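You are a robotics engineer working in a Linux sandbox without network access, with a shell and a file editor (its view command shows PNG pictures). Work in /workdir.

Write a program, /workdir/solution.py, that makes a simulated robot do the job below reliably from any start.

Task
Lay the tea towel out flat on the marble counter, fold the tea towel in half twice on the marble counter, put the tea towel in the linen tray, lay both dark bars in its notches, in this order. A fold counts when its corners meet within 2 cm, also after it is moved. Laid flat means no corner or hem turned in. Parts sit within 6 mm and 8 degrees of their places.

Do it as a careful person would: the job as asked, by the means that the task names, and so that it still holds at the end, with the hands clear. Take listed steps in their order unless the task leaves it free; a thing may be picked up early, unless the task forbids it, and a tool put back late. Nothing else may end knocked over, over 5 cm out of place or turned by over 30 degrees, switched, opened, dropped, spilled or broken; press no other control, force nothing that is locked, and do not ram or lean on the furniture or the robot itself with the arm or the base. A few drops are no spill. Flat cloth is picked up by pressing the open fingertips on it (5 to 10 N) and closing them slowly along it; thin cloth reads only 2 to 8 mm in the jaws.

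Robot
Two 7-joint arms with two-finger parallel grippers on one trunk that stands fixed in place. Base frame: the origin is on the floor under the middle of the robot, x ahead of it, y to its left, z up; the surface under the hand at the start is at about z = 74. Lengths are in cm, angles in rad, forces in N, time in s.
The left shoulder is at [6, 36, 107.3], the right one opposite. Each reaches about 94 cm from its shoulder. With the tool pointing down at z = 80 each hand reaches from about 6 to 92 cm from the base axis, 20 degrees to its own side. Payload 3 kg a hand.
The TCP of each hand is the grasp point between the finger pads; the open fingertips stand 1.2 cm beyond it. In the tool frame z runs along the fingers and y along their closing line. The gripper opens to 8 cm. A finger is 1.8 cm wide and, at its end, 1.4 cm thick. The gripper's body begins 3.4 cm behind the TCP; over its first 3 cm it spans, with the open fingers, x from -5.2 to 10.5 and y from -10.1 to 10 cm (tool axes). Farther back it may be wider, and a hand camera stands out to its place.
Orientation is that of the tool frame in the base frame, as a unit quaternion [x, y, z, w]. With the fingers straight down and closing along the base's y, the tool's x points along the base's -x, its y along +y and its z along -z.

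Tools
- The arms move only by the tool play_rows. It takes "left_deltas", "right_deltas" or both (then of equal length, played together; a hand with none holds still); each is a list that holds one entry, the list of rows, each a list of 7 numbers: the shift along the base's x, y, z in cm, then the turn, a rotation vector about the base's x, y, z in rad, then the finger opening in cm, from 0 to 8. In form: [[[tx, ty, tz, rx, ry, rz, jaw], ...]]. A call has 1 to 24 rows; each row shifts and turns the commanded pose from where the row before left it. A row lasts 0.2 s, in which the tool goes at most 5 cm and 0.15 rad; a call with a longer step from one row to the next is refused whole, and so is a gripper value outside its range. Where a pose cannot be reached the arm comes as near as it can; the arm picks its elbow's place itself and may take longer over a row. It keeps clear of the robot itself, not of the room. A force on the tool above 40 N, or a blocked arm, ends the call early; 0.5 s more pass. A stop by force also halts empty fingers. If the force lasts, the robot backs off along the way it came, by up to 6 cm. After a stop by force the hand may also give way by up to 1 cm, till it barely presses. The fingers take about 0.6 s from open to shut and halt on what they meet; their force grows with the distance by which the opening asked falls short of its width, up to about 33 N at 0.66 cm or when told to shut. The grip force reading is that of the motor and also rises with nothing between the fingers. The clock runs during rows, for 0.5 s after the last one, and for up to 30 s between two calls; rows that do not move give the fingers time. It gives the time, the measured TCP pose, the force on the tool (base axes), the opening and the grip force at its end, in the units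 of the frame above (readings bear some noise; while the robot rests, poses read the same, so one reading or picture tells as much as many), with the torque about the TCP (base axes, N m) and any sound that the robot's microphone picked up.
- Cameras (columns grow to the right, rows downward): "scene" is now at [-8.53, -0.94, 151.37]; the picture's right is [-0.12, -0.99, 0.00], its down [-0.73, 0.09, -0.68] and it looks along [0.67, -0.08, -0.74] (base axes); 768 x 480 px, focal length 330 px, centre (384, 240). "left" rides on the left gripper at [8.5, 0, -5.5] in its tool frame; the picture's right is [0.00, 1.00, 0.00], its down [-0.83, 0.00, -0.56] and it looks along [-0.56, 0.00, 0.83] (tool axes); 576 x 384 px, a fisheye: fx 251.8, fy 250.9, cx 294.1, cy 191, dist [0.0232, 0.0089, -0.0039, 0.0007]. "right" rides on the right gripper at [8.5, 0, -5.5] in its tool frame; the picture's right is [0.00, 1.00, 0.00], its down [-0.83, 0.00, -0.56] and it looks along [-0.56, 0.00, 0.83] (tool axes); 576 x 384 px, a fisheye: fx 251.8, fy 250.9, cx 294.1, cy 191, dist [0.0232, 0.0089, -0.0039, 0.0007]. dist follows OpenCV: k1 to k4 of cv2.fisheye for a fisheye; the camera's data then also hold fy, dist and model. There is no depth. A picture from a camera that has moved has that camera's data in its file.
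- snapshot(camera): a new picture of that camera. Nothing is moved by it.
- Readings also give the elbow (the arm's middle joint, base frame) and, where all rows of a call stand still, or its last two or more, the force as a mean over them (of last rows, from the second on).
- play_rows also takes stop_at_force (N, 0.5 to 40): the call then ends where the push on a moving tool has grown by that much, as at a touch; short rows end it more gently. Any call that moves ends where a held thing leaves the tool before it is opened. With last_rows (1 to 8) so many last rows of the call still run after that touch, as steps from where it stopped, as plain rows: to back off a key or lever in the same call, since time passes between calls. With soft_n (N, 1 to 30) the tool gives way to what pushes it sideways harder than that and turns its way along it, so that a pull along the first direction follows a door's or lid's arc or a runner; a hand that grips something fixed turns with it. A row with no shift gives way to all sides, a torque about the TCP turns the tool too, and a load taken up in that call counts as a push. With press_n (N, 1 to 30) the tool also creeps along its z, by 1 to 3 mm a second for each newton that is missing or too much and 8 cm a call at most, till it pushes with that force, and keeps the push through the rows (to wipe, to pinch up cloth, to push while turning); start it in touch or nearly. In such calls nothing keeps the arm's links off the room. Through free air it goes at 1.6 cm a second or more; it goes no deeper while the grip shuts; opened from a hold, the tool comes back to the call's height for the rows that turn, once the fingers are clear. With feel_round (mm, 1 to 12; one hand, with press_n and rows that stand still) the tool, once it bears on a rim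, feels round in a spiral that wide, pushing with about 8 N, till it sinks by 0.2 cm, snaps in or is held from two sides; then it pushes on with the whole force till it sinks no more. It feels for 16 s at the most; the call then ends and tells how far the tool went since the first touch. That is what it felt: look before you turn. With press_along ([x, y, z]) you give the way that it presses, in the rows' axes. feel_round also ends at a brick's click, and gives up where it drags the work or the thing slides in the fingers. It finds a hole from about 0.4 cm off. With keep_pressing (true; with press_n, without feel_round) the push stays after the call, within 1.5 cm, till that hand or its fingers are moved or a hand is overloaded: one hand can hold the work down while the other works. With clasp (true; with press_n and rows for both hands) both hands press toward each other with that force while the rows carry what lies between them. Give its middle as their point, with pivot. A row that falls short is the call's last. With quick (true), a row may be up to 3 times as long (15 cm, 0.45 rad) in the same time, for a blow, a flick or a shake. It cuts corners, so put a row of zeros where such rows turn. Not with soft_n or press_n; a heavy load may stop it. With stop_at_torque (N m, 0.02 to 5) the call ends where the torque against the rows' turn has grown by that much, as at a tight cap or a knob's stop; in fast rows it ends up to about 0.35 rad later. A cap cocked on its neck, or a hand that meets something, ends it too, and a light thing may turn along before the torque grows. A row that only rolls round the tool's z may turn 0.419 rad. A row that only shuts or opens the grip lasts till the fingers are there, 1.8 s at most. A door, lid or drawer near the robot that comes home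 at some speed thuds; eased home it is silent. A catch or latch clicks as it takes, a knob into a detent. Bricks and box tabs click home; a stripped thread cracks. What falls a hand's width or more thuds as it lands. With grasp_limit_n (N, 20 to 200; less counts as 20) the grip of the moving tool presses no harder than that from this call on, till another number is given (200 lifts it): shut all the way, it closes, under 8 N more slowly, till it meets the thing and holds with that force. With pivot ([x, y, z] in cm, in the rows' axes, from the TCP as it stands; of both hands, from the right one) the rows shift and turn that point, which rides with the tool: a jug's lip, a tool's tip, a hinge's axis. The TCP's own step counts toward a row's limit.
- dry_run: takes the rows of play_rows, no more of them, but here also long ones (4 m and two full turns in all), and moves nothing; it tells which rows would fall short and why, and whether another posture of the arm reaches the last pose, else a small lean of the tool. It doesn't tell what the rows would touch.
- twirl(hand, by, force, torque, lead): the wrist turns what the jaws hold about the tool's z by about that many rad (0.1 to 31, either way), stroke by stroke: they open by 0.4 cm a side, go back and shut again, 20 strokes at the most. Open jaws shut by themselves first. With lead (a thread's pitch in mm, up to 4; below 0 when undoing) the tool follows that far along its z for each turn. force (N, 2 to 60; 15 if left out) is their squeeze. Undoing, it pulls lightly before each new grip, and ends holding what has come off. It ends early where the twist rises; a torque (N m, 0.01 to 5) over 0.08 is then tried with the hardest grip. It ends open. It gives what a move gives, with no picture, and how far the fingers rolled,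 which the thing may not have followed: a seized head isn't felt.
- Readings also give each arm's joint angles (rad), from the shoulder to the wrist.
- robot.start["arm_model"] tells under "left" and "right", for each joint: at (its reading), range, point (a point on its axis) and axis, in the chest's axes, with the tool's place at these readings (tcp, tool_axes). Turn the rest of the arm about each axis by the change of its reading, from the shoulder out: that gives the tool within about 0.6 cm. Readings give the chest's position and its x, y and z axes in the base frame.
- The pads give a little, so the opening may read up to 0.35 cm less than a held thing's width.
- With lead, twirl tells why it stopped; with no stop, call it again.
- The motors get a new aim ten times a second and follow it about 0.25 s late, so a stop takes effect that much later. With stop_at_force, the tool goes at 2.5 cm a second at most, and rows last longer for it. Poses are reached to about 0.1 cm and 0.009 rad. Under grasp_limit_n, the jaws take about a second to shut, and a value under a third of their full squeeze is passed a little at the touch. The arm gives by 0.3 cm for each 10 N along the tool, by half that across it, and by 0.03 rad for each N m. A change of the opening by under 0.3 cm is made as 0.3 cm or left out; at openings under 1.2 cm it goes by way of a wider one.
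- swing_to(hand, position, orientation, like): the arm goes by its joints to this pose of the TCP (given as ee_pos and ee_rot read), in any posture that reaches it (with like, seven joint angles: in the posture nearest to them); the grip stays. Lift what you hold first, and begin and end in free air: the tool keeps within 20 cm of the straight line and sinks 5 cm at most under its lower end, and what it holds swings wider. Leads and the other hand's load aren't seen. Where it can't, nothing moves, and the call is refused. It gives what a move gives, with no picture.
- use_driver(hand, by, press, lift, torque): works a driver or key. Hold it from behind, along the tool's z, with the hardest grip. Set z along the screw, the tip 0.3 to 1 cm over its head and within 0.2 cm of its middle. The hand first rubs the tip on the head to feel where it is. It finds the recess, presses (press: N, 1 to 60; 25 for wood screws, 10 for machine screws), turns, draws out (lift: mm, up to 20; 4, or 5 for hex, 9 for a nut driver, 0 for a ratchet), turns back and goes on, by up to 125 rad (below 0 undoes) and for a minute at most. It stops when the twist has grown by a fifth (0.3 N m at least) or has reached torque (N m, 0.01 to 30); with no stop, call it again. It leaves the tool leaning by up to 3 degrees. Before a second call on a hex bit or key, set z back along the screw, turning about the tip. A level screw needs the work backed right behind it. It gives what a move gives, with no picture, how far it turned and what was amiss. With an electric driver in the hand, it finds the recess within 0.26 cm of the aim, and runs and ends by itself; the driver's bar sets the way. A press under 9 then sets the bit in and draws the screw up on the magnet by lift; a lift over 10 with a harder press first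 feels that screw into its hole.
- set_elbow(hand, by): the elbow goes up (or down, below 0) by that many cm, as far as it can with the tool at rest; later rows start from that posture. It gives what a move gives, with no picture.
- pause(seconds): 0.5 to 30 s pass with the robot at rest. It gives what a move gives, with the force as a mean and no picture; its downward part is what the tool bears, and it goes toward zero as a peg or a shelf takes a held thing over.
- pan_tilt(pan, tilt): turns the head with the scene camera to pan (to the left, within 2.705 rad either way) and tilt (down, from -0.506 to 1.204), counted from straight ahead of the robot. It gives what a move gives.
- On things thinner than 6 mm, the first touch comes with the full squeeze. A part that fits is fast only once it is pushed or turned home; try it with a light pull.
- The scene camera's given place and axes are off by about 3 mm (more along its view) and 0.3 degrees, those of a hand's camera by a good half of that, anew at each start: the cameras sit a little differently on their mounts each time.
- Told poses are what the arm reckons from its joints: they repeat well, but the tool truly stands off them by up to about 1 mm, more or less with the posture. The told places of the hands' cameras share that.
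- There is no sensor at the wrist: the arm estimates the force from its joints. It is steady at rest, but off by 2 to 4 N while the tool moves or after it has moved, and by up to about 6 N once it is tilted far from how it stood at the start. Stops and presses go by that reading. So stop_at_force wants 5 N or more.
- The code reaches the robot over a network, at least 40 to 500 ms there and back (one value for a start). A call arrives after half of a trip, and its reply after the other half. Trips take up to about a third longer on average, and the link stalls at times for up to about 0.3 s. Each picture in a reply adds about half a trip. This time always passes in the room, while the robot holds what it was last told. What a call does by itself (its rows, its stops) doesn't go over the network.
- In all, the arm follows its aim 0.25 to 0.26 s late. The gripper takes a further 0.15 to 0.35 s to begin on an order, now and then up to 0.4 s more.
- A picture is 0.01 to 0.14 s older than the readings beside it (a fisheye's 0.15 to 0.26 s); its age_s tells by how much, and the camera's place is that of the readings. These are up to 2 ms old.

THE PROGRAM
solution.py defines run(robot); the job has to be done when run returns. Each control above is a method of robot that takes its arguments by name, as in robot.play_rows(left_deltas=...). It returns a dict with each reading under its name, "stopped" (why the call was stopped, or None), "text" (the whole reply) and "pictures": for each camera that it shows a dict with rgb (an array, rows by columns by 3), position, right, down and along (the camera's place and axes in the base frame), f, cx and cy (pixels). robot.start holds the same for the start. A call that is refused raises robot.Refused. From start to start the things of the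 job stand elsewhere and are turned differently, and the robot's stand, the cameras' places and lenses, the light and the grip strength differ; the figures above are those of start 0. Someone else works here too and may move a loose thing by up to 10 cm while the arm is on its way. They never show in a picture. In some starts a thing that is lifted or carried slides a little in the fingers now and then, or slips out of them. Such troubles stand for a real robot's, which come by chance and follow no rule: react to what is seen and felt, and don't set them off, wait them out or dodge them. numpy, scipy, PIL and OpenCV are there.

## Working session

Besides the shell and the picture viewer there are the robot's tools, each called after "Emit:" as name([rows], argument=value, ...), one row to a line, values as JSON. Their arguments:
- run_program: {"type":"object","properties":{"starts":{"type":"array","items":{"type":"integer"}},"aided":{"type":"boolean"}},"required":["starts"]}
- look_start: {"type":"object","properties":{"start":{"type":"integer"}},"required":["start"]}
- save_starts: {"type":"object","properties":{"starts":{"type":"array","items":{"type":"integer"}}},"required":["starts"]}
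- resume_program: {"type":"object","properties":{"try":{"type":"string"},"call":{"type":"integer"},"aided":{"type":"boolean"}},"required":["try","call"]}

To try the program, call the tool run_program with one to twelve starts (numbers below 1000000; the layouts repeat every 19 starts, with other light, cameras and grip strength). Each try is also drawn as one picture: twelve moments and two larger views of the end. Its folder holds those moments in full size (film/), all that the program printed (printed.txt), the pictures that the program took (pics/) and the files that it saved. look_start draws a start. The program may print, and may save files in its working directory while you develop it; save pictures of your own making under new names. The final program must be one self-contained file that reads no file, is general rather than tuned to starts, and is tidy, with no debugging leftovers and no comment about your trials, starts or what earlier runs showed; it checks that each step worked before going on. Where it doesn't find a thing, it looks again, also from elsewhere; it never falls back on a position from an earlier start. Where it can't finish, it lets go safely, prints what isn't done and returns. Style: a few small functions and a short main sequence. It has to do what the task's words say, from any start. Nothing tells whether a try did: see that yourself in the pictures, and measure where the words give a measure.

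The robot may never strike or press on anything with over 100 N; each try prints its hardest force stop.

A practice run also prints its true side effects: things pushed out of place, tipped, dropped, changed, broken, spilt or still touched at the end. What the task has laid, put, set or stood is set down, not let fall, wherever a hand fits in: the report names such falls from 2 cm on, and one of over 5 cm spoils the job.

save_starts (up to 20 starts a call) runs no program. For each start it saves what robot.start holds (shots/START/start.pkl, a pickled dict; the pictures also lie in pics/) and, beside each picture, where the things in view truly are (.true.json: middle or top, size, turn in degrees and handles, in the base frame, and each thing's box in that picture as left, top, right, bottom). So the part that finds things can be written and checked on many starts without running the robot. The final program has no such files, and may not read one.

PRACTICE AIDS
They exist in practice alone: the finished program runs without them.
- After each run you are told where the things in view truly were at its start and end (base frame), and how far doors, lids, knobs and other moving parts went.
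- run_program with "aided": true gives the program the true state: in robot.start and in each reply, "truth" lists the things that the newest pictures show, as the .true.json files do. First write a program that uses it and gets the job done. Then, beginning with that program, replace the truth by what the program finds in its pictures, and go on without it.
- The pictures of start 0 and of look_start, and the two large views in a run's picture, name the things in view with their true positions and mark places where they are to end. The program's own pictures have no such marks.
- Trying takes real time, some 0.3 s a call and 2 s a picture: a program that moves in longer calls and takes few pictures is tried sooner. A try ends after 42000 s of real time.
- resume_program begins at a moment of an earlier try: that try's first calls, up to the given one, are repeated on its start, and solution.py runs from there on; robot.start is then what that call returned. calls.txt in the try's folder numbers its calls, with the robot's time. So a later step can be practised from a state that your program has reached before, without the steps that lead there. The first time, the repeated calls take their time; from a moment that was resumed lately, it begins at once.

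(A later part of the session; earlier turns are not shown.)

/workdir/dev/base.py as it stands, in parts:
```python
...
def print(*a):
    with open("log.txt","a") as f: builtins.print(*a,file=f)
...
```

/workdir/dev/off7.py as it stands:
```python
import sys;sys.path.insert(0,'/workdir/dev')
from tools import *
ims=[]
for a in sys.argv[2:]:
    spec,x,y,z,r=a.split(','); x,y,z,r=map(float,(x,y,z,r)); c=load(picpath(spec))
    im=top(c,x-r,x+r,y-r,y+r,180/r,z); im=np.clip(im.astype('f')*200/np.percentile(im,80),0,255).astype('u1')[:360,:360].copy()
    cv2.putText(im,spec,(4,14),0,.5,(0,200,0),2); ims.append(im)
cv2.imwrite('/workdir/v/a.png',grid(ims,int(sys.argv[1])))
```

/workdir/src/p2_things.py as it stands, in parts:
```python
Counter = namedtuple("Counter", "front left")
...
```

```bash
cd /workdir; grep -n "see_corners>look\|peek\|gap \|^\*\*\|fit_sheet" runs/089_start362/log.txt | cut -c1-220; ls keep/089_start362/pics | tr '\n' ' ' | sed 's/[0-9]*_[a-z]*.json//g'; cat dev/rawv.py
```

```text
264:   fit_sheet U 1.43 skew -0.03 std 0.050 flaw 0.17 tips [-0.0,-0.5,-0.3,-0.5] sides [47.5,35.4,45.8,33.6] quad [[32.0,41.3],[36.7,-5.9],[71.8,-1.0],[65.4,44.4]]
285:   fit_sheet U 3.59 skew 2.92 std 0.084 flaw 0.48 tips [3.1,-0.4,1.2,-0.2] sides [42.6,31.9,46.2,33.8] quad [[35.7,36.5],[39.7,-6.0],[71.4,-2.5],[68.8,43.6]]
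307:   fit_sheet U 0.64 skew 0.38 std 0.051 flaw 0.17 tips [-0.2,-0.3,0.1,-0.3] sides [45.7,35.0,45.0,36.3] quad [[33.8,40.4],[35.1,-5.3],[70.1,-4.0],[70.1,41.0]]
320:   fit_sheet U 0.61 skew 0.08 std 0.051 flaw 0.16 tips [-0.3,-0.3,-0.0,-0.3] sides [45.8,35.3,45.4,36.2] quad [[33.8,40.6],[35.2,-5.2],[70.5,-4.1],[70.0,41.2]]
333:   fit_sheet U 0.62 skew 0.05 std 0.050 flaw 0.16 tips [-0.2,-0.3,-0.1,-0.4] sides [45.9,35.3,45.8,36.1] quad [[33.8,41.0],[35.1,-4.8],[70.4,-4.0],[69.8,41.8]]
360:224 [0] fold_again>see_corners>look left
362:225 [0] fold_again>see_corners>look scene
366:   peek strip [[40.0,-4.9,74.1],[40.0,-4.9,75.1],[40.8,39.3,74.3],[39.8,40.7,74.7]] [56.0,37.9,77.6] [39.9,-5.2]
376:   peek swing [[40.0,-4.9,74.1],[40.0,-5.1,74.5],[39.2,-4.4,74.7],[39.0,-5.0,74.6]] [55.7,-2.9,77.9] [39.5,-5.2]
379:   gap 0.93 [[40.1,-5.0],[39.36,-5.0],[39.4,-4.67],[40.22,-4.67],[39.85,-4.85]]
569:   fit_sheet U 3.12 skew 2.51 std 0.069 flaw 0.49 tips [0.8,-0.4,2.5,-0.5] sides [46.0,35.4,41.9,33.7] quad [[36.6,41.4],[36.1,-4.6],[71.2,0.1],[70.4,42.0]]
592:   fit_sheet U 1.81 skew 0.29 std 0.062 flaw 0.47 tips [0.0,-0.2,0.4,-0.4] sides [45.4,36.4,43.8,35.4] quad [[34.8,40.9],[34.7,-4.5],[71.0,-3.1],[70.2,40.7]]
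614:   fit_sheet U 1.81 skew 0.75 std 0.062 flaw 0.47 tips [0.3,-0.4,0.4,-0.5] sides [45.5,36.7,43.7,35.4] quad [[35.9,40.7],[35.0,-4.8],[71.7,-3.4],[71.4,40.3]]
888:** Not done: the towel is not laid flat
 000_left.png  000_right.png  000_scene.png  001_scene.png  004_left.png  005_right.png  009_left.png  010_right.png  014_left.png  018_left.png  030_right.png  048_right.png  055_left.png  066_left.png  079_right.png  095_right.png  101_left.png  112_left.png  123_right.png  138_right.png  144_left.png  155_left.png  166_right.png  181_right.png  183_right.png  200_left.png  216_left.png  232_left.png  242_left.png  252_left.png  254_left.png  255_right.png  266_left.png  267_scene.png  269_right.png  274_right.png  283_left.png  300_left.png  303_left.png  313_left.png  316_left.png  327_right.png  332_right.png  349_left.png  353_left.png  362_right.png  376_right.png  378_right.png  394_left.png  411_left.png  427_left.png  437_left.png  440_left.png  451_right.png  467_left.png  472_left.png  481_right.png  495_right.png  500_left.png  503_left.png  512_right.png  526_right.png  531_left.png  534_left.png  544_right.png  557_right.png  562_left.png  573_left.png  582_right.png  596_right.png import sys;sys.path.insert(0,'/workdir/dev')
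from tools import *
# rawv.py cols scale spec... : raw pictures
k=float(sys.argv[2]); ims=[]
for spec in sys.argv[3:]:
    c=load(picpath(spec)); im=c['rgb'][...,::-1].copy(); T=true_corners(spec)
    if T is not None:
        for i,p in enumerate(proj(c,T)): cv2.circle(im,tuple(int(v) for v in p),2,[(255,0,0),(0,160,0),(0,0,0),(255,0,255)][i],-1)
    if 'dist' not in c and T is not None:
        u,v=proj(c,T.mean(0)+(8,8,0)).astype(int); im=cv2.resize(im[max(v-96,0):v+96,max(u-144,0):u+144],None,fx=2,fy=2,interpolation=cv2.INTER_CUBIC)
    im=cv2.resize(im,None,fx=k,fy=k,interpolation=cv2.INTER_AREA); cv2.putText(im,spec,(4,14),0,.5,(0,200,0),2); ims.append(im)
cv2.imwrite('/workdir/v/a.png',grid(ims,int(sys.argv[1])))
```

```bash
cd /workdir; python3 dev/rawv.py 2 1.3 89.362.224 89.362.225; grep -n "def picpath" -A12 dev/tools.py
```

```text
33:def picpath(spec):
34-    """'14.1.8' -> picture of call 8 in run 14, start 1"""
35-    r,s,c=map(int,spec.split('.')); d=f'/workdir/runs/{r:03d}_start{s}'
36-    if not os.path.exists(d+'/log.txt'): return glob.glob(d.replace('/runs/','/keep/')+f'/pics/{c:03d}_*.png')[0]
37-    looks=[int(l.split()[0]) for l in open(d+'/log.txt') if '>look ' in l or ' look ' in l]
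38-    ps=sorted((p for p in glob.glob(d.replace('/runs/','/keep/')+'/pics/*.png') if not os.path.basename(p).startswith('000')),key=lambda p:int(os.path.basename(p).split('_')[0]))
39-    return ps[len(ps)-len(looks)+looks.index(c)]
40-def true_corners(spec):
41-    r,s,c=map(int,spec.split('.')); T=None; seen=False
42-    if not os.path.exists(f'/workdir/runs/{r:03d}_start{s}/log.txt'): return None
43-    for l in open(f'/workdir/runs/{r:03d}_start{s}/log.txt'):
44-        if l[0].isdigit():
45-            if seen: break
```

View /workdir/v/a.png

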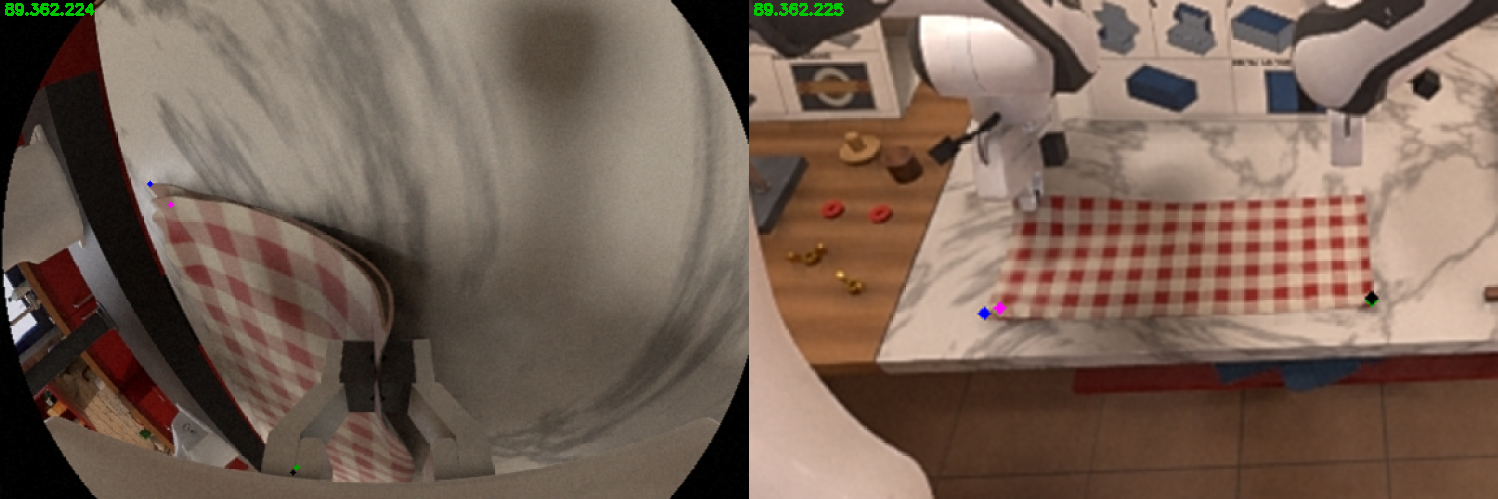

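```bash
cd /workdir; cat > dev/oq.py <<'E'
import glob,re,collections,numpy as np
A=collections.defaultdict(list)
for f in glob.glob('runs/0[89]*/log.txt'):
    for l in open(f):
        if not l[0].isdigit(): continue
        w=l.split()
        if len(w)<3: continue
        who=w[2]; o=[float(x) for x in re.findall(r' o([\d.]+)',l)]
        for key in ('underside>grip','underside>move','unskew>slide>stroke>grip','unskew>slide>stroke>move','pat>stroke>grip','pat>stroke>move','pinch>grip','trail>move','lay_diagonal>move','lay_flat>move','fold_once>move','fold_again>move','put_in_tray>move'):
            if key in who and 'release' not in who: A[key]+=o
for k,v in A.items():
    v=np.array(v); v=v[v<1]; c=collections.Counter(np.round(v,2)); print(k,len(v),sorted((float(a),b) for a,b in c.items())[:22])
E
python3 dev/oq.py; tail -32 runs/095_start576/calls.txt | tr '\n' ';'
```

```text
pinch>grip 830 [(0.0, 25), (0.14, 1), (0.15, 2), (0.16, 2), (0.17, 3), (0.18, 5), (0.19, 13), (0.2, 21), (0.21, 39), (0.22, 48), (0.23, 66), (0.24, 44), (0.25, 28), (0.26, 45), (0.27, 30), (0.28, 10), (0.29, 13), (0.3, 16), (0.31, 8), (0.32, 18), (0.33, 3), (0.34, 14)]
trail>move 460 [(0.0, 4), (0.07, 2), (0.13, 2), (0.14, 2), (0.15, 5), (0.16, 3), (0.17, 17), (0.18, 25), (0.19, 23), (0.2, 36), (0.21, 30), (0.22, 43), (0.23, 74), (0.24, 31), (0.25, 14), (0.26, 37), (0.27, 18), (0.28, 13), (0.29, 13), (0.31, 4), (0.32, 11), (0.33, 5)]
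lay_diagonal>move 809 [(0.0, 2), (0.07, 2), (0.13, 2), (0.14, 2), (0.15, 7), (0.17, 27), (0.18, 34), (0.19, 31), (0.2, 36), (0.21, 38), (0.22, 48), (0.23, 98), (0.24, 50), (0.25, 41), (0.26, 60), (0.27, 37), (0.28, 22), (0.29, 27), (0.3, 24), (0.31, 16), (0.32, 27), (0.33, 14)]
lay_flat>move 927 [(0.0, 1), (0.07, 3), (0.08, 3), (0.13, 5), (0.14, 3), (0.15, 4), (0.16, 16), (0.17, 24), (0.18, 48), (0.19, 29), (0.2, 53), (0.21, 27), (0.22, 77), (0.23, 147), (0.24, 146), (0.25, 60), (0.26, 126), (0.27, 38), (0.28, 14), (0.29, 36), (0.3, 10), (0.31, 23)]
unskew>slide>stroke>move 116 [(0.0, 116)]
fold_once>move 409 [(0.0, 3), (0.2, 22), (0.21, 73), (0.22, 136), (0.23, 96), (0.24, 27), (0.25, 11), (0.26, 23), (0.27, 9), (0.28, 7), (0.29, 2)]
fold_again>move 272 [(0.19, 2), (0.2, 15), (0.21, 48), (0.22, 83), (0.23, 81), (0.24, 25), (0.25, 7), (0.26, 3), (0.27, 7), (0.29, 1)]
put_in_tray>move 106 [(0.39, 2), (0.41, 8), (0.42, 26), (0.43, 22), (0.44, 16), (0.45, 4), (0.46, 10), (0.47, 2), (0.48, 2), (0.49, 2), (0.51, 1), (0.52, 2), (0.55, 1), (0.57, 2), (0.58, 2), (0.59, 2), (0.62, 2)]
unskew>slide>stroke>grip 78 [(0.0, 78)]
underside>grip 35 [(0.0, 35)]
underside>move 35 [(0.0, 35)]
pat>stroke>grip 20 [(0.0, 20)]
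pat>stroke>move 20 [(0.0, 20)]
139 289.9 s play_rows;140 290.0 s snapshot;141 292.7 s play_rows;142 292.8 s snapshot;143 296.3 s play_rows;144 298.8 s play_rows;145 300.0 s play_rows;146 301.3 s play_rows;147 303.4 s play_rows;148 305.6 s play_rows;149 306.9 s play_rows;150 308.2 s play_rows;151 311.1 s play_rows;152 311.3 s snapshot;153 313.5 s play_rows;154 316.8 s play_rows;155 319.3 s play_rows;156 321.3 s play_rows;157 324.9 s play_rows;158 325.1 s snapshot;159 327.1 s play_rows;160 330.4 s play_rows;161 332.9 s play_rows;162 334.2 s play_rows;163 337.1 s play_rows;164 337.3 s snapshot;165 339.1 s play_rows;166 342.4 s play_rows;167 344.8 s play_rows;168 346.1 s play_rows;169 349.0 s play_rows;170 349.2 s snapshot;
```

```bash
cd /workdir; grep -h "underside>feel\|seat_bar>feel\|take_bar>feel.*STOP" runs/09[1-4]*/log.txt | sed 's/ J[lr]\[[^]]*\]//' | cut -c1-190 | head -24; cat src/p2_things.py | head -170
```

```text
20 [0] lay_bars>fetch_bar>move_bar>seat_bar>feel>look right
21 [0] lay_bars>fetch_bar>move_bar>seat_bar>feel>look scene
22 [29] lay_bars>fetch_bar>move_bar>seat_bar>feel>feel R[69.6,-37.4,78.7] F[0,0,4] o1.54 STOP stopped in row 7 (right hand): the force on the tool changed by as muc
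34 [0] lay_bars>fetch_bar>move_bar>seat_bar>feel>look right
35 [0] lay_bars>fetch_bar>move_bar>seat_bar>feel>look scene
36 [51] lay_bars>fetch_bar>move_bar>seat_bar>feel>feel R[57.6,-37.2,78.7] F[0,0,1] o1.54 STOP stopped in row 7 (right hand): the force on the tool changed by as muc
20 [0] lay_bars>fetch_bar>move_bar>seat_bar>feel>look right
21 [0] lay_bars>fetch_bar>move_bar>seat_bar>feel>look scene
22 [34] lay_bars>fetch_bar>move_bar>seat_bar>feel>feel R[74.3,-52.0,79.8] F[2,0,-2] o1.54 STOP stopped in row 6 (right hand): the force on the tool changed by as muc
35 [0] lay_bars>fetch_bar>move_bar>seat_bar>feel>look right
36 [0] lay_bars>fetch_bar>move_bar>seat_bar>feel>look scene
37 [60] lay_bars>fetch_bar>move_bar>seat_bar>feel>feel R[62.0,-52.1,80.0] F[2,1,-2] o1.54 STOP stopped in row 5 (right hand): the force on the tool changed by as muc
20 [0] lay_bars>fetch_bar>move_bar>seat_bar>feel>look right
21 [0] lay_bars>fetch_bar>move_bar>seat_bar>feel>look scene
22 [34] lay_bars>fetch_bar>move_bar>seat_bar>feel>feel R[84.6,-37.1,78.7] F[0,1,2] o1.52 STOP stopped in row 7 (right hand): the force on the tool changed by as muc
34 [0] lay_bars>fetch_bar>move_bar>seat_bar>feel>look right
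35 [0] lay_bars>fetch_bar>move_bar>seat_bar>feel>look scene
36 [59] lay_bars>fetch_bar>move_bar>seat_bar>feel>feel R[72.6,-37.0,78.7] F[-1,1,2] o1.52 STOP stopped in row 7 (right hand): the force on the tool changed by as muc
29 [0] lay_bars>fetch_bar>move_bar>seat_bar>feel>look right
30 [0] lay_bars>fetch_bar>move_bar>seat_bar>feel>look scene
31 [46] lay_bars>fetch_bar>move_bar>seat_bar>feel>feel R[84.6,-32.0,78.4] F[1,1,2] o1.52 STOP stopped in row 7 (right hand): the force on the tool changed by as muc
52 [0] lay_bars>fetch_bar>move_bar>seat_bar>feel>look right
53 [0] lay_bars>fetch_bar>move_bar>seat_bar>feel>look scene
54 [85] lay_bars>fetch_bar>move_bar>seat_bar>feel>feel R[72.6,-32.1,78.8] F[0,1,-1] o1.52 STOP stopped in row 7 (right hand): the force on the tool changed by as muc
Counter = namedtuple("Counter", "front left")
Pose = namedtuple("Pose", "at angle")


def commonest(values, within=0.7):
    """The value round which most of the values gather."""
    values = np.asarray(values)
    close = np.abs(values[:, None] - values) < within
    return float(np.median(values[close[close.sum(1).argmax()]]))


def find_counter(pic):
    """The front and left edges of the marble."""
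    plan = Plan(pic, (20, -80), (100, 80), TOP, res=4)
    pale = (np.abs(plan.red) < 0.13) & (np.abs(plan.yellow) < 0.1) & (plan.light > -0.85) & plan.seen
    towel = (plan.red > 0.1) & (plan.yellow < 0.2) & (plan.light + plan.red > -0.6)
    marble = largest(plan.opened(plan.closed(pale | towel, 0.8), 4))
    if marble.sum() < 1200 * plan.res ** 2:
        return None
    front = commonest(plan.x[marble.argmax(0), 0][marble.any(0)])
    rows = marble.any(1) & (plan.x[:, 0] < front + 30)
    return Counter(front, commonest(plan.y[0, -1 - marble[:, ::-1].argmax(1)][rows]))


def find_card(pics, counter):
    """Points along the foot of the printed card at the back, from the plane in which two views of its print agree."""
    across, up = np.meshgrid(np.arange(-40, 40, 0.7), np.arange(0, 18, 0.7))

    def card(s):
        foot = np.array([s[0], counter.left - 45]) + across[..., None] * way(90 + s[1])
        return np.dstack([foot + (up * np.sin(np.radians(s[2])))[..., None] * way(s[1]),
                          TOP + up * np.cos(np.radians(s[2]))])

    def prints(s):
        views = [colours({**pic, "log": pic["log"][:250]}, card(s)) for pic in pics]
        return [np.clip(-red - yellow - 0.2, 0, 0.4) * views[0][3] * views[1][3] for _, red, yellow, _ in views]

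    def discord(s):
        a, b = prints(s)
        return -(a * b).sum() / np.sqrt((a * a).sum() * (b * b).sum() + 1)

    guess = min(product(counter.front + np.arange(28, 56, 1.5), range(-24, 25, 6), (10, 25)), key=discord)
    best = minimize(discord, guess, method="Nelder-Mead", options={"initial_simplex": guess + np.eye(4, 3) * (1, 4, 6)})
    if best.fun > -0.6:
        return []
    printed = across[np.minimum(*prints(best.x)) > 0.1]
    return card(best.x)[0, (across[0] > printed.min() - 5) & (across[0] < printed.max() + 5), :2]


def ramp(value, zero, one):
    return np.clip((value - zero) / (one - zero), 0, 1)


def like_tray(light, red, yellow):
    return ramp(yellow, 0.03, 0.25) * ramp(red, -0.1, 0.05)


def like_bar(light, red, yellow):
    return ramp(red, 0.04, 0.16) * ramp(red, 0.6, 0.45) * ramp(red - yellow, -0.02, 0.04) * ramp(light + red, -0.15, -0.3)


def like_bar_on_towel(light, red, yellow):
    return like_bar(light, red, yellow) * ramp(yellow, 0.1, 0.18) * ramp(red - yellow, 0.25, 0.17)


def outside(points, oblong, size):
    """How far points lie outside an oblong of the given pose and size."""
    return np.maximum(*[np.abs((points - oblong.at) @ way(oblong.angle + 90 * k)) - size[k] / 2 for k in (0, 1)])


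Box = namedtuple("Box", "size bottom end_top side_top likeness")
TRAY_BOX = Box(TRAY, TOP, END_WALL, RIM, like_tray)


def bar_box(bottom, likeness=like_bar):
    return Box(BAR, bottom, bottom + BAR[1], bottom + BAR[1], likeness)


def fit_box(pic, box, rough):
    """The exact pose of an oblong thing, from its outline against the background, or None."""
    along, out = np.meshgrid(np.linspace(-0.4, 0.4, 31), np.arange(-0.55, 0.6, 0.1))
    camera = [(pic["position"][:2] - rough.at) @ way(rough.angle + turn) for turn in (0, 90)]
    strips = []
    for axis, sign in product((0, 1), (-1, 1)):
        z = box.bottom if sign * camera[axis] > box.size[axis] / 2 else (box.end_top, box.side_top)[axis]
        level = [sign * (box.size[axis] / 2 + out), along * box.size[1 - axis]]
        strips.append(np.dstack([level[axis], level[1 - axis], np.full_like(out, z)]))
    spots, inside = np.vstack(strips), np.vstack([0.5 - 0.5 * np.tanh(out / 0.15)] * 4)

    def misfit(s):
        points = spots @ Rotation.from_euler("z", s[2], degrees=True).as_matrix().T + [s[0], s[1], 0]
        return np.abs(box.likeness(*colours(pic, points)[:3]) - inside).mean()

    steps = np.arange(-1.6, 1.7, 0.4)
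    guess = min((np.r_[rough.at, rough.angle] + d for d in product(steps, steps, (-2, 0, 2))), key=misfit)
    best = minimize(misfit, guess, method="Nelder-Mead", options={"initial_simplex": guess + np.eye(4, 3) * (.3, .3, 1)})
    return Pose(best.x[:2], best.x[2]) if best.fun < 0.3 else None


def find_boxes(pic, counter, box):
    """The poses of all oblong things of one kind on the right of the counter, the clearest first."""
    plan = Plan(pic, (counter.front - 4, counter.left - 125), (counter.front + 60, counter.left - 35),
                (box.bottom + box.side_top) / 2, res=3)
    alike = (box.likeness(plan.light, plan.red, plan.yellow) * plan.seen * (plan.x > counter.front + 0.2)).astype("f")
    offsets = np.moveaxis(np.mgrid[-20:20.01:1 / plan.res, -20:20.01:1 / plan.res], 0, -1)
    angles, scores = np.arange(-45, 135, 3), []
    for out in (outside(offsets, Pose(0, angle), box.size) for angle in angles):
        core, flank = np.abs(out + 0.8) < 0.7, np.abs(out - 1) < 0.4
        scores.append(cv2.filter2D(alike, -1, (core / core.sum() - 0.6 * flank / flank.sum()).astype("f")))
    score, poses = np.max(scores, 0), []
    while score.max() > 0.5:
        i, j = np.unravel_index(score.argmax(), score.shape)
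        rough = Pose(np.array([plan.x[i, j], plan.y[i, j]]), angles[np.argmax([s[i, j] for s in scores])])
        score[outside(np.dstack([plan.x, plan.y]), rough, np.add(box.size, (8, 0))) < 1] = 0
        poses.append(fit_box(pic, box, rough))
    return [found for found in poses if found]


def find_raised_bars(pic, counter, bottom):
    """The poses of bars that lie at a height, whether they shine or stand out little from the towel."""
    return (bar for likeness in (like_bar_on_towel, like_bar)
            for bar in find_boxes(pic, counter, bar_box(bottom, likeness)))


def over_tray(bar, tray):
    return outside(bar.at + np.outer(np.linspace(-0.5, 0.5, 13) * BAR[0], way(bar.angle)), tray, TRAY).min() < 0


def notch_lines(tray):
    """The poses that bars have in the far and in the near pair of notches."""
    return [Pose(tray.at + end * NOTCH * way(tray.angle), tray.angle + 90) for end in (1, -1)]


def profile(pic, line, along, z, aside=0.0):
    """Brightness, redness and yellowness along a level line."""
    across = np.multiply.outer(aside + np.linspace(-0.35, 0.35, 5), way(line.angle + 90))
    level = line.at + np.multiply.outer(along, way(line.angle)) + across[:, None]
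    return np.mean(colours(pic, np.dstack([level, np.full(level.shape[:2], z)]))[:3], 1)


def bar_lies_in(pic, line):
    light, red, yellow = profile(pic, line, np.arange(-7, 7, 0.1), NOTCH_FLOOR + BAR[1], 0.3)
    return np.mean((yellow > 0.15) & (red > yellow - 0.1) & (light < -0.55)) > 0.6


def bar_shift(pic, line):
    """How far the middle of a bar in its notches lies from the middle between the tray's walls."""
    along = np.arange(-17, 17, 0.05)

    def middle(inside, length):
        steps = np.gradient(ndimage.gaussian_filter1d(inside, 3))
        score = np.where(np.abs(along - along[:, None] - length) < 0.8, steps[:, None] - steps, 0)
        return along[list(np.unravel_index(score.argmax(), score.shape))].mean()

    seen = profile(pic, line, along, NOTCH_FLOOR + BAR[1])
    light, red, _ = seen - np.median(seen[:, np.abs(along) < 7], 1, keepdims=True)
    walls = sum(profile(pic, line, along, RIM, aside)[1:].sum(0) for aside in (-2.5, 2.5))
    return middle(-np.minimum(np.hypot(light, 2 * red), 0.8), BAR[0]) - middle(np.minimum(walls, 1.2), TRAY[1])
```

```bash
cd /workdir; cat > dev/smq.py <<'E'
import sys,glob,re,numpy as np
n=0
for run in sys.argv[1:]:
  for d in sorted(glob.glob(f'runs/{int(run):03d}_start*')):
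    try: L=open(d+'/log.txt').read().split('\n')
    except: continue
    last=None; sm=False; call=0; n+=1; site=''
    for l in L:
        w=l.split()
        if not w: continue
        if l.startswith('   survey'): s=eval(w[1]); site='F%.0f b%.0f'%(s[0],s[2]-s[0])
        if l[0].isdigit():
            call=w[0]
            if 'smooth' in l: sm=True
            if 'spread_by_corner' in l: sm=False
        if l.startswith('   fit_sheet'):
            cur=(call,'U%s f%s %s'%(w[2],w[8],w[10]),float(w[2]))
            if sm: print('*' if cur[2]>1.15 else ' ',d[5:8]+'.'+d.split('start')[1],site,last[0],last[1],'->',cur[0],cur[1]); sm=False
            last=cur
print(n)
E
python3 dev/smq.py 82 83 84 86 87 88 89; grep -h "shift, back = np" runs/084_start361/solution.py runs/086_start400/solution.py runs/088_start494/solution.py solution.py
```

```text
  082.323 F45 b38 54 U1.32 f0.34 [-0.3,0.6,-0.1,0.0] -> 67 U0.89 f0.23 [-0.5,0.1,-0.1,-0.1]
* 082.323 F45 b38 444 U2.19 f0.40 [0.3,0.9,1.2,-0.6] -> 457 U1.97 f0.38 [-0.3,0.6,0.9,-0.6]
* 082.323 F45 b38 457 U1.97 f0.38 [-0.3,0.6,0.9,-0.6] -> 470 U2.25 f0.38 [-0.2,0.5,1.0,-0.7]
  082.324 F36 b36 54 U1.69 f0.38 [0.8,1.0,-0.5,0.2] -> 67 U0.91 f0.20 [-0.2,-0.1,-0.3,0.2]
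* 082.325 F40 b39 84 U1.61 f0.42 [0.1,-0.5,0.4,-0.3] -> 97 U1.80 f0.47 [-0.1,-0.5,0.6,-0.2]
* 082.325 F40 b39 125 U1.57 f0.41 [0.4,-0.4,0.3,-0.2] -> 138 U1.79 f0.47 [0.2,-0.4,0.7,-0.2]
* 082.325 F40 b39 189 U1.27 f0.33 [0.7,-0.0,0.3,-0.4] -> 202 U1.36 f0.35 [0.5,-0.1,0.5,-0.4]
* 082.325 F40 b39 230 U1.16 f0.30 [0.6,-0.3,0.2,-0.4] -> 243 U1.32 f0.34 [0.5,-0.3,0.4,-0.4]
* 082.325 F40 b39 291 U1.56 f0.41 [0.4,-0.4,0.7,-0.4] -> 304 U1.56 f0.41 [0.2,-0.3,0.7,-0.2]
* 082.325 F40 b39 335 U1.49 f0.39 [0.6,-0.1,0.6,-0.3] -> 348 U1.60 f0.41 [0.4,-0.2,0.6,-0.3]
* 082.325 F40 b39 377 U1.53 f0.40 [0.7,-0.4,0.7,-0.4] -> 390 U1.62 f0.42 [0.4,-0.5,0.6,-0.3]
* 082.325 F40 b39 437 U1.52 f0.40 [0.7,-0.5,0.5,-0.3] -> 450 U1.58 f0.41 [0.4,-0.5,0.3,-0.4]
  082.332 F35 b30 67 U1.64 f0.12 [-1.9,-1.1,-0.6,1.0] -> 80 U1.08 f0.11 [-1.7,-0.8,-0.5,0.9]
  082.332 F35 b30 88 U1.40 f0.11 [0.0,-2.2,-1.0,0.8] -> 101 U1.11 f0.11 [-1.3,-1.6,-0.9,0.4]
  082.332 F35 b30 112 U1.04 f0.11 [-1.5,-1.4,-1.1,0.3] -> 126 U0.84 f0.10 [-1.3,-1.4,-0.7,0.5]
* 082.332 F35 b30 142 U1.25 f0.11 [-1.6,-1.5,-0.9,0.3] -> 155 U1.30 f0.11 [-1.2,-1.4,-0.8,0.5]
  082.332 F35 b30 215 U1.38 f0.13 [-1.7,-0.7,-0.1,0.0] -> 228 U0.38 f0.10 [-0.1,-1.4,-0.8,-0.1]
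  082.332 F35 b30 244 U1.50 f0.16 [0.1,-1.2,-0.9,-0.2] -> 257 U0.76 f0.11 [-0.8,-1.5,-0.8,-0.0]
* 082.338 F50 b39 140 U1.28 f0.33 [1.0,-0.2,0.0,-0.9] -> 153 U1.31 f0.34 [0.6,-0.2,-0.0,-1.0]
  082.339 F46 b36 162 U2.86 f0.47 [1.3,0.0,0.0,0.0] -> 175 U0.84 f0.22 [-0.4,-0.5,0.1,0.0]
* 082.341 F46 b44 187 U1.21 f0.32 [-0.0,-0.1,-0.1,-0.5] -> 200 U1.32 f0.34 [-0.2,-0.1,0.1,-0.3]
  083.348 F40 b39 68 U1.35 f0.18 [-0.1,-0.1,-0.1,0.3] -> 81 U0.58 f0.15 [-0.1,-0.2,-0.2,0.4]
* 083.355 F50 b41 55 U3.66 f0.44 [0.6,1.1,-0.3,1.8] -> 68 U3.67 f0.48 [0.8,1.0,0.9,0.6]
* 083.355 F50 b41 87 U2.15 f0.21 [0.7,1.4,-0.4,0.1] -> 100 U3.47 f0.47 [0.9,1.2,0.6,0.5]
* 083.355 F50 b41 143 U2.63 f0.23 [0.5,1.0,-0.5,0.0] -> 156 U2.15 f0.46 [0.6,1.2,-0.3,0.3]
* 083.355 F50 b41 176 U2.21 f0.24 [0.5,1.3,-0.5,0.1] -> 189 U2.49 f0.45 [0.6,1.4,-0.2,0.3]
  084.364 F40 b39 54 U1.08 f0.28 [-0.1,0.6,-0.1,0.3] -> 67 U0.96 f0.25 [-0.3,0.4,-0.0,0.0]
  084.366 F45 b41 54 U1.78 f0.36 [0.3,-0.1,0.1,0.4] -> 67 U0.73 f0.19 [-0.4,-0.1,0.2,0.2]
* 084.368 F30 b42 126 U7.36 f0.47 [0.3,1.1,0.5,0.6] -> 141 U5.34 f0.46 [-1.7,0.0,0.1,-1.1]
* 084.368 F30 b42 512 U2.40 f0.31 [0.6,0.9,-1.6,1.3] -> 527 U1.61 f0.23 [0.1,0.7,-1.3,0.4]
* 084.368 F30 b42 527 U1.61 f0.23 [0.1,0.7,-1.3,0.4] -> 555 U1.72 f0.22 [0.1,0.9,-1.6,0.5]
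* 084.368 F30 b42 555 U1.72 f0.22 [0.1,0.9,-1.6,0.5] -> 573 U1.95 f0.24 [0.0,0.9,-1.6,0.7]
* 084.368 F30 b42 573 U1.95 f0.24 [0.0,0.9,-1.6,0.7] -> 588 U2.72 f0.24 [0.0,0.9,-1.6,0.8]
* 084.368 F30 b42 588 U2.72 f0.24 [0.0,0.9,-1.6,0.8] -> 615 U2.42 f0.28 [-0.0,0.9,-1.6,1.0]
  084.375 F46 b36 59 U2.18 f0.27 [-0.2,0.2,0.5,0.6] -> 72 U0.72 f0.19 [-0.5,-0.1,-0.1,0.4]
  086.406 F30 b40 97 U1.37 f0.21 [0.3,0.1,-0.4,-0.4] -> 111 U1.12 f0.18 [0.1,-0.0,-0.7,-0.4]
  086.419 F35 b36 58 U1.22 f0.16 [0.3,0.1,-0.3,0.4] -> 71 U0.60 f0.16 [-0.3,-0.0,-0.4,0.4]
  086.444 F30 b40 59 U2.41 f0.22 [0.5,-0.1,-0.2,0.2] -> 73 U0.58 f0.15 [-0.0,-0.2,-0.1,0.2]
  086.463 F30 b41 59 U2.45 f0.42 [0.3,0.8,0.3,0.2] -> 73 U0.89 f0.15 [0.2,0.3,-0.2,0.5]
  086.463 F30 b41 81 U1.76 f0.16 [0.2,0.3,-0.2,0.6] -> 96 U1.08 f0.15 [0.1,0.3,-0.2,0.6]
  086.482 F30 b41 67 U1.25 f0.24 [-0.1,0.1,0.1,0.3] -> 82 U0.71 f0.18 [-0.0,0.0,-0.1,0.2]
  086.482 F30 b41 342 U1.20 f0.26 [0.6,-0.4,-0.6,-0.1] -> 357 U0.96 f0.20 [0.5,-0.4,-0.5,-0.2]
  088.494 F45 b38 106 U3.60 f0.54 [0.8,0.1,-0.0,0.2] -> 121 U0.63 f0.16 [-0.4,-0.3,0.1,0.0]
* 088.500 F40 b39 267 U3.76 f0.22 [0.4,1.4,0.0,-0.8] -> 285 U1.59 f0.19 [0.2,0.9,-0.2,-0.7]
* 088.500 F40 b39 285 U1.59 f0.19 [0.2,0.9,-0.2,-0.7] -> 300 U1.72 f0.20 [0.2,1.1,-0.1,-0.5]
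* 088.500 F40 b39 300 U1.72 f0.20 [0.2,1.1,-0.1,-0.5] -> 315 U1.70 f0.20 [0.2,1.0,-0.2,-0.6]
* 088.500 F40 b39 363 U3.90 f0.27 [-0.0,1.8,0.6,-0.6] -> 378 U2.22 f0.23 [-0.1,1.0,0.2,-0.6]
* 088.500 F40 b39 378 U2.22 f0.23 [-0.1,1.0,0.2,-0.6] -> 394 U2.03 f0.22 [-0.1,1.1,0.2,-0.5]
* 088.500 F40 b39 505 U2.85 f0.36 [-0.3,1.2,0.2,-0.3] -> 520 U1.53 f0.33 [-0.2,0.9,0.2,-0.3]
* 088.500 F40 b39 520 U1.53 f0.33 [-0.2,0.9,0.2,-0.3] -> 535 U1.65 f0.35 [-0.2,0.9,0.2,-0.3]
* 088.500 F40 b39 584 U3.56 f0.27 [0.4,2.0,0.1,-0.3] -> 599 U1.41 f0.26 [-0.1,0.9,0.1,-0.3]
* 088.500 F40 b39 599 U1.41 f0.26 [-0.1,0.9,0.1,-0.3] -> 614 U1.49 f0.27 [-0.2,1.0,0.1,-0.3]
* 088.500 F40 b39 662 U2.93 f0.30 [-0.1,1.1,0.3,-0.2] -> 677 U1.20 f0.23 [-0.2,0.7,0.0,-0.2]
  088.501 F30 b41 259 U5.90 f0.46 [0.6,0.1,1.2,0.6] -> 275 U0.96 f0.25 [-0.0,-0.4,0.1,-0.2]
  088.501 F30 b41 341 U2.15 f0.37 [-0.5,1.0,1.2,0.8] -> 358 U0.98 f0.25 [-0.1,-0.4,0.2,-0.3]
  088.503 F36 b30 60 U2.02 f0.15 [0.1,0.4,-0.2,1.2] -> 75 U0.71 f0.12 [-0.3,0.2,-0.2,0.6]
* 088.514 F36 b36 160 U3.31 f0.40 [0.4,1.0,-0.1,0.9] -> 175 U3.40 f0.45 [0.5,0.9,-0.1,0.5]
* 088.514 F36 b36 175 U3.40 f0.45 [0.5,0.9,-0.1,0.5] -> 190 U3.29 f0.46 [0.5,0.8,-0.1,0.4]
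  088.514 F36 b36 331 U2.84 f0.45 [0.4,0.4,1.1,1.0] -> 349 U0.62 f0.16 [-0.0,-0.1,-0.6,-0.4]
  088.520 F30 b41 60 U1.38 f0.35 [0.1,0.1,-0.3,0.1] -> 76 U0.74 f0.19 [0.1,-0.1,-0.2,0.1]
  089.330 F30 b41 150 U3.33 f0.48 [-0.1,-0.2,1.3,0.4] -> 166 U0.81 f0.21 [0.0,-0.2,-0.2,-0.6]
* 089.338 F50 b39 187 U3.58 f0.38 [-0.4,0.5,0.9,-0.6] -> 202 U1.48 f0.38 [-0.4,-0.1,0.0,-0.7]
* 089.338 F50 b39 202 U1.48 f0.38 [-0.4,-0.1,0.0,-0.7] -> 217 U1.48 f0.38 [-0.3,-0.1,-0.0,-0.8]
* 089.351 F35 b30 123 U4.39 f0.30 [-0.6,0.9,0.0,0.8] -> 138 U1.18 f0.08 [-0.2,-0.7,-0.0,1.0]
* 089.362 F36 b36 163 U1.43 f0.17 [-0.0,-0.5,-0.3,-0.5] -> 178 U3.59 f0.48 [3.1,-0.4,1.2,-0.2]
  089.362 F36 b36 178 U3.59 f0.48 [3.1,-0.4,1.2,-0.2] -> 193 U0.64 f0.17 [-0.2,-0.3,0.1,-0.3]
* 089.362 F36 b36 345 U3.12 f0.49 [0.8,-0.4,2.5,-0.5] -> 360 U1.81 f0.47 [0.0,-0.2,0.4,-0.4]
* 089.362 F36 b36 360 U1.81 f0.47 [0.0,-0.2,0.4,-0.4] -> 375 U1.81 f0.47 [0.3,-0.4,0.4,-0.5]
  089.374 F50 b41 117 U2.35 f0.60 [0.7,-3.0,-0.0,0.1] -> 132 U0.70 f0.18 [-0.3,-0.2,-0.0,-0.0]
  089.509 F50 b39 156 U5.71 f0.40 [0.8,2.3,-0.3,0.3] -> 171 U0.70 f0.18 [-0.0,0.2,-0.1,-0.1]
73
    shift, back = np.array([0.25, -0.65]), []
    shift, back = np.array([0.25, -0.65]), []
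    shift, back = np.array([0.25, -0.65]), []
    shift, back = np.array([0.1, -0.9]), []
```

```bash
cd /workdir; cat > dev/off10.py <<'E'
import sys,re,numpy as np,subprocess
specs=[]
for a in sys.argv[2:]:
    run,s,n,k=map(int,a.split('.')); seen=False
    for l in open(f'runs/{run:03d}_start{s}/log.txt'):
        if l.startswith(f'{n} '): seen=True
        if seen and l.startswith('   fit_sheet'): q=np.array(eval(l.split()[-1])); break
    c=q[k]+3*(q.mean(0)-q[k])/28
    specs.append(f'{run}.{s}.{n},{c[0]},{c[1]},74.1,6.5')
subprocess.run(['python3','dev/off7.py',sys.argv[1]]+specs)
E
python3 dev/off10.py 4 82.323.470.2 82.325.138.2 82.325.390.0 82.338.153.0 82.341.200.2 83.355.189.1 88.500.315.1 88.500.614.1 88.514.190.1 89.338.217.2 89.362.375.2 84.368.588.1
```

```text
(no output)
```

View /workdir/v/a.png

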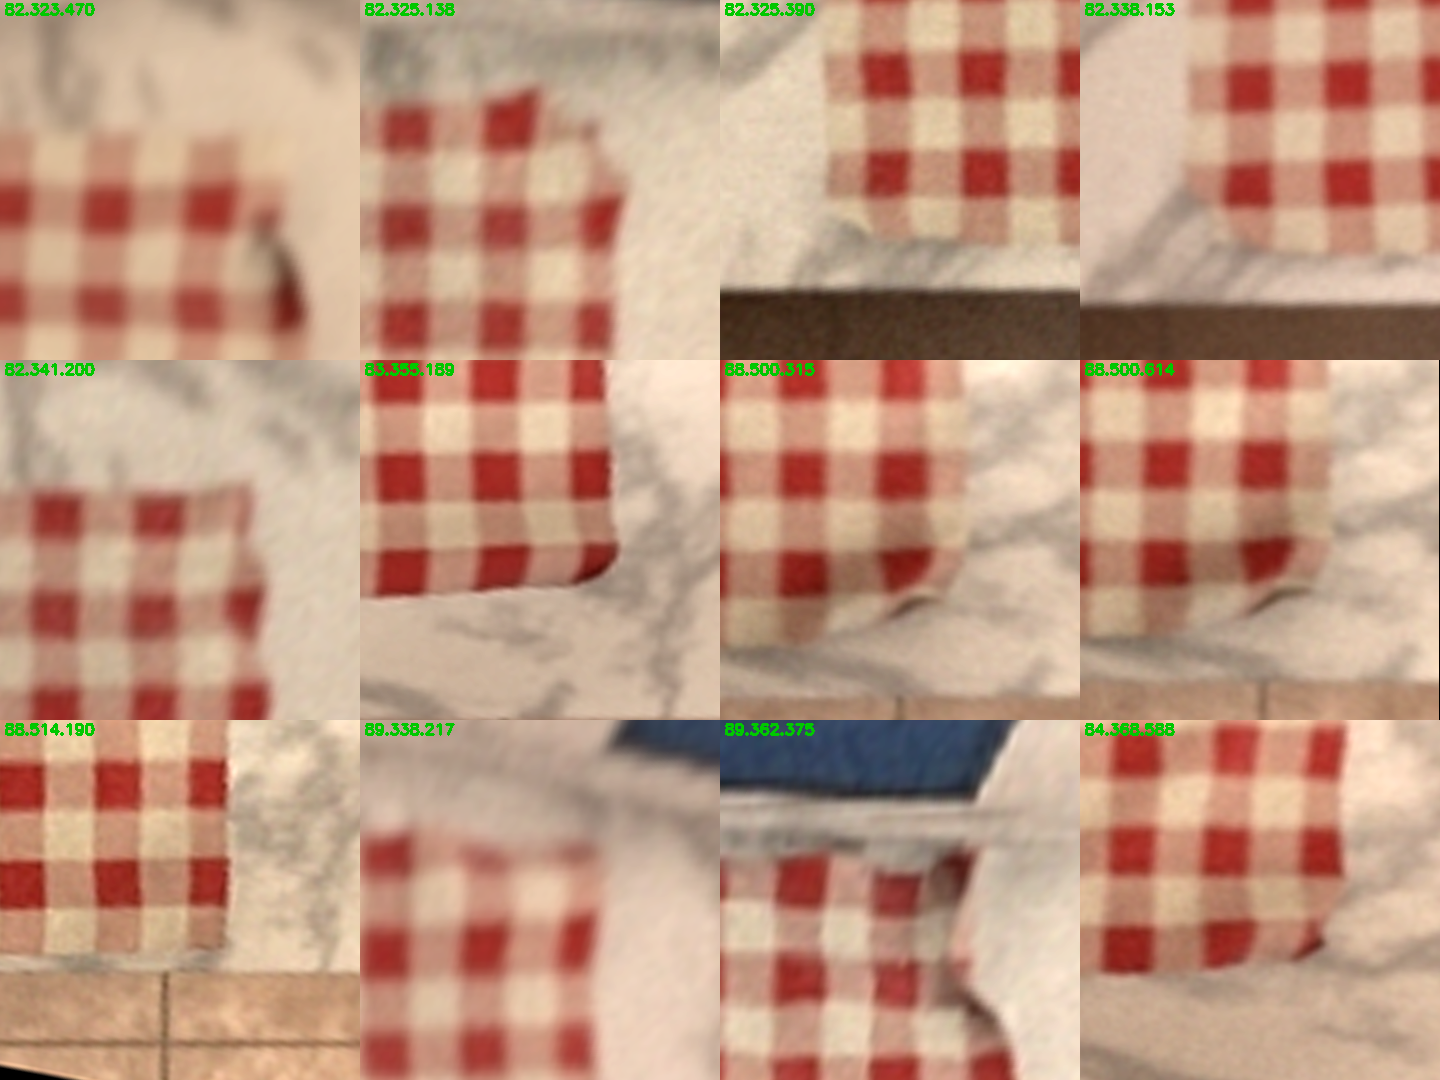

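```bash
cd /workdir; grep -h "pat>stroke\|unskew" runs/088_start520/log.txt runs/088_start507/log.txt | sed 's/ J[lr]\[[^]]*\]//g' | cut -c1-170 | head -40; grep -h "survey \[" runs/08[2-9]*/log.txt | awk '{print $2}' | python3 -c "
import sys,numpy as np
S={}
for l in sys.stdin:
    s=eval(l); S[(round(s[0]),round(s[1]/5)*5,round(s[2]-s[0]))]=s[3]
print(sorted(S.items()))"
```

```text
77 [176] spread>unskew>slide>stroke>grip>shift L[42.5,10.0,107.0] F[0,0,0] o0.0 R[40.4,-36.0,104.0] F[-2,-2,2] o0.0
78 [179] spread>unskew>slide>stroke>move>move L[65.0,25.9,88.1] F[0,0,-1] o0.0 R[39.4,-9.9,88.0] F[0,-2,0] o0.0
79 [180] spread>unskew>slide>stroke>touch_down>move>move L[65.1,26.1,80.4] F[0,1,-1] o0.0 R[39.3,-10.0,80.5] F[2,-2,-1] o0.0
80 [184] spread>unskew>slide>stroke>touch_down>feel L[65.0,25.9,76.2] F[0,0,0] o0.0 R[39.4,-10.0,76.2] F[0,-1,0] o0.0
81 [186] spread>unskew>slide>stroke>press L[66.3,27.4,75.3] F[-4,-2,8] o0.0 R[38.1,-11.4,75.5] F[1,0,9] o0.0
82 [188] spread>unskew>slide>stroke>rise>move>move L[66.3,27.6,87.4] F[0,2,-1] o0.0 R[38.1,-11.5,87.7] F[-1,-1,0] o0.0
110 [251] put_in_tray>pat>pat>stroke>grip>shift L[42.5,-3.0,98.7] F[-1,1,-1] o0.0
111 [252] put_in_tray>pat>pat>stroke>move>move L[35.4,-14.6,87.9] F[-1,2,0] o0.0
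112 [254] put_in_tray>pat>pat>stroke>touch_down>move>move L[35.5,-14.6,80.6] F[0,2,0] o0.0
113 [256] put_in_tray>pat>pat>stroke>touch_down>feel L[35.4,-14.5,76.5] F[-1,0,0] o0.0
114 [258] put_in_tray>pat>pat>stroke>press L[35.4,-14.6,75.6] F[-2,1,11] o0.0
115 [260] put_in_tray>pat>pat>stroke>rise>move>move L[37.9,-14.5,87.5] F[-1,1,-1] o0.0
141 [320] check_stowed>check_stowed>pat>pat>stroke>grip>shift R[56.8,-52.1,99.4] F[-1,-2,2] o0.0
142 [322] check_stowed>check_stowed>pat>pat>stroke>move>move R[49.1,-43.8,88.0] F[0,-2,0] o0.0
143 [324] check_stowed>check_stowed>pat>pat>stroke>touch_down>move>move R[49.1,-43.8,80.5] F[-3,-1,0] o0.0
144 [326] check_stowed>check_stowed>pat>pat>stroke>touch_down>feel R[49.1,-43.8,77.3] F[0,-1,1] o0.0
145 [327] check_stowed>check_stowed>pat>pat>stroke>press R[49.0,-43.8,76.5] F[-2,-1,8] o0.0
146 [329] check_stowed>check_stowed>pat>pat>stroke>rise>move>move R[49.0,-43.8,87.7] F[-1,0,-1] o0.0
55 [114] spread>unskew>slide>stroke>grip>shift L[62.2,19.3,107.0] F[-1,-1,0] o0.0 R[60.3,-26.8,104.0] F[0,1,0] o0.0
56 [117] spread>unskew>slide>stroke>move>move L[81.8,34.8,88.1] F[1,-1,1] o0.0 R[54.6,-1.2,87.9] F[2,-1,0] o0.0
57 [119] spread>unskew>slide>stroke>touch_down>move>move L[81.8,35.0,80.5] F[0,-1,0] o0.0 R[54.7,-1.4,80.5] F[1,0,0] o0.0
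58 [122] spread>unskew>slide>stroke>touch_down>feel L[81.8,34.8,76.1] F[1,0,2] o0.0 R[54.6,-1.2,76.2] F[0,0,-2] o0.0
59 [124] spread>unskew>slide>stroke>press L[83.1,36.3,75.3] F[-2,-3,10] o0.0 R[53.7,-2.7,75.4] F[1,1,8] o0.0
60 [126] spread>unskew>slide>stroke>rise>move>move L[82.9,36.5,87.4] F[1,-1,1] o0.0 R[53.4,-2.9,87.5] F[1,0,-1] o0.0
93 [198] put_in_tray>pat>pat>stroke>grip>shift L[62.2,6.3,98.8] F[2,-1,0] o0.0
94 [200] put_in_tray>pat>pat>stroke>move>move L[55.2,-5.0,88.0] F[2,0,1] o0.0
95 [201] put_in_tray>pat>pat>stroke>touch_down>move>move L[55.1,-5.1,80.5] F[0,0,2] o0.0
96 [203] put_in_tray>pat>pat>stroke>touch_down>feel L[55.1,-5.1,76.5] F[0,0,0] o0.0
97 [205] put_in_tray>pat>pat>stroke>press L[55.1,-5.1,75.6] F[0,0,8] o0.0
98 [206] put_in_tray>pat>pat>stroke>rise>move>move L[55.0,-5.1,87.7] F[1,-2,0] o0.0
124 [259] check_stowed>check_stowed>pat>pat>stroke>grip>shift R[76.5,-37.4,99.4] F[0,-2,0] o0.0
125 [261] check_stowed>check_stowed>pat>pat>stroke>move>move R[68.4,-29.9,88.0] F[1,-2,-1] o0.0
126 [262] check_stowed>check_stowed>pat>pat>stroke>touch_down>move>move R[68.4,-29.9,80.5] F[0,0,2] o0.0
127 [264] check_stowed>check_stowed>pat>pat>stroke>touch_down>feel R[68.4,-30.0,77.3] F[0,-1,2] o0.0
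128 [265] check_stowed>check_stowed>pat>pat>stroke>press R[68.4,-29.9,76.6] F[0,-1,5] o0.0
129 [267] check_stowed>check_stowed>pat>pat>stroke>rise>move>move R[68.3,-30.0,87.9] F[-1,-1,1] o0.0
[((30, 35, 40), 8.0), ((30, 35, 41), 8.0), ((30, 35, 42), 8.0), ((30, 40, 41), 8.0), ((35, 50, 30), 17.5), ((35, 50, 36), 17.5), ((36, 50, 30), 17.5), ((36, 50, 36), 18.0), ((36, 55, 36), 18.8), ((40, 35, 39), 8.0), ((40, 35, 45), 8.0), ((40, 40, 39), 8.5), ((40, 40, 45), 8.0), ((40, 45, 36), 13.2), ((40, 45, 39), 12.8), ((40, 50, 35), 13.5), ((40, 50, 38), 17.8), ((45, 40, 38), 8.0), ((45, 40, 41), 8.0), ((45, 45, 36), 13.0), ((45, 50, 39), 17.8), ((46, 40, 41), 8.0), ((46, 45, 36), 12.8), ((46, 45, 44), 12.8), ((46, 55, 36), 21.0), ((50, 50, 41), 17.8), ((50, 55, 39), 21.0), ((50, 60, 39), 21.0), ((50, 60, 40), 21.0)]
```

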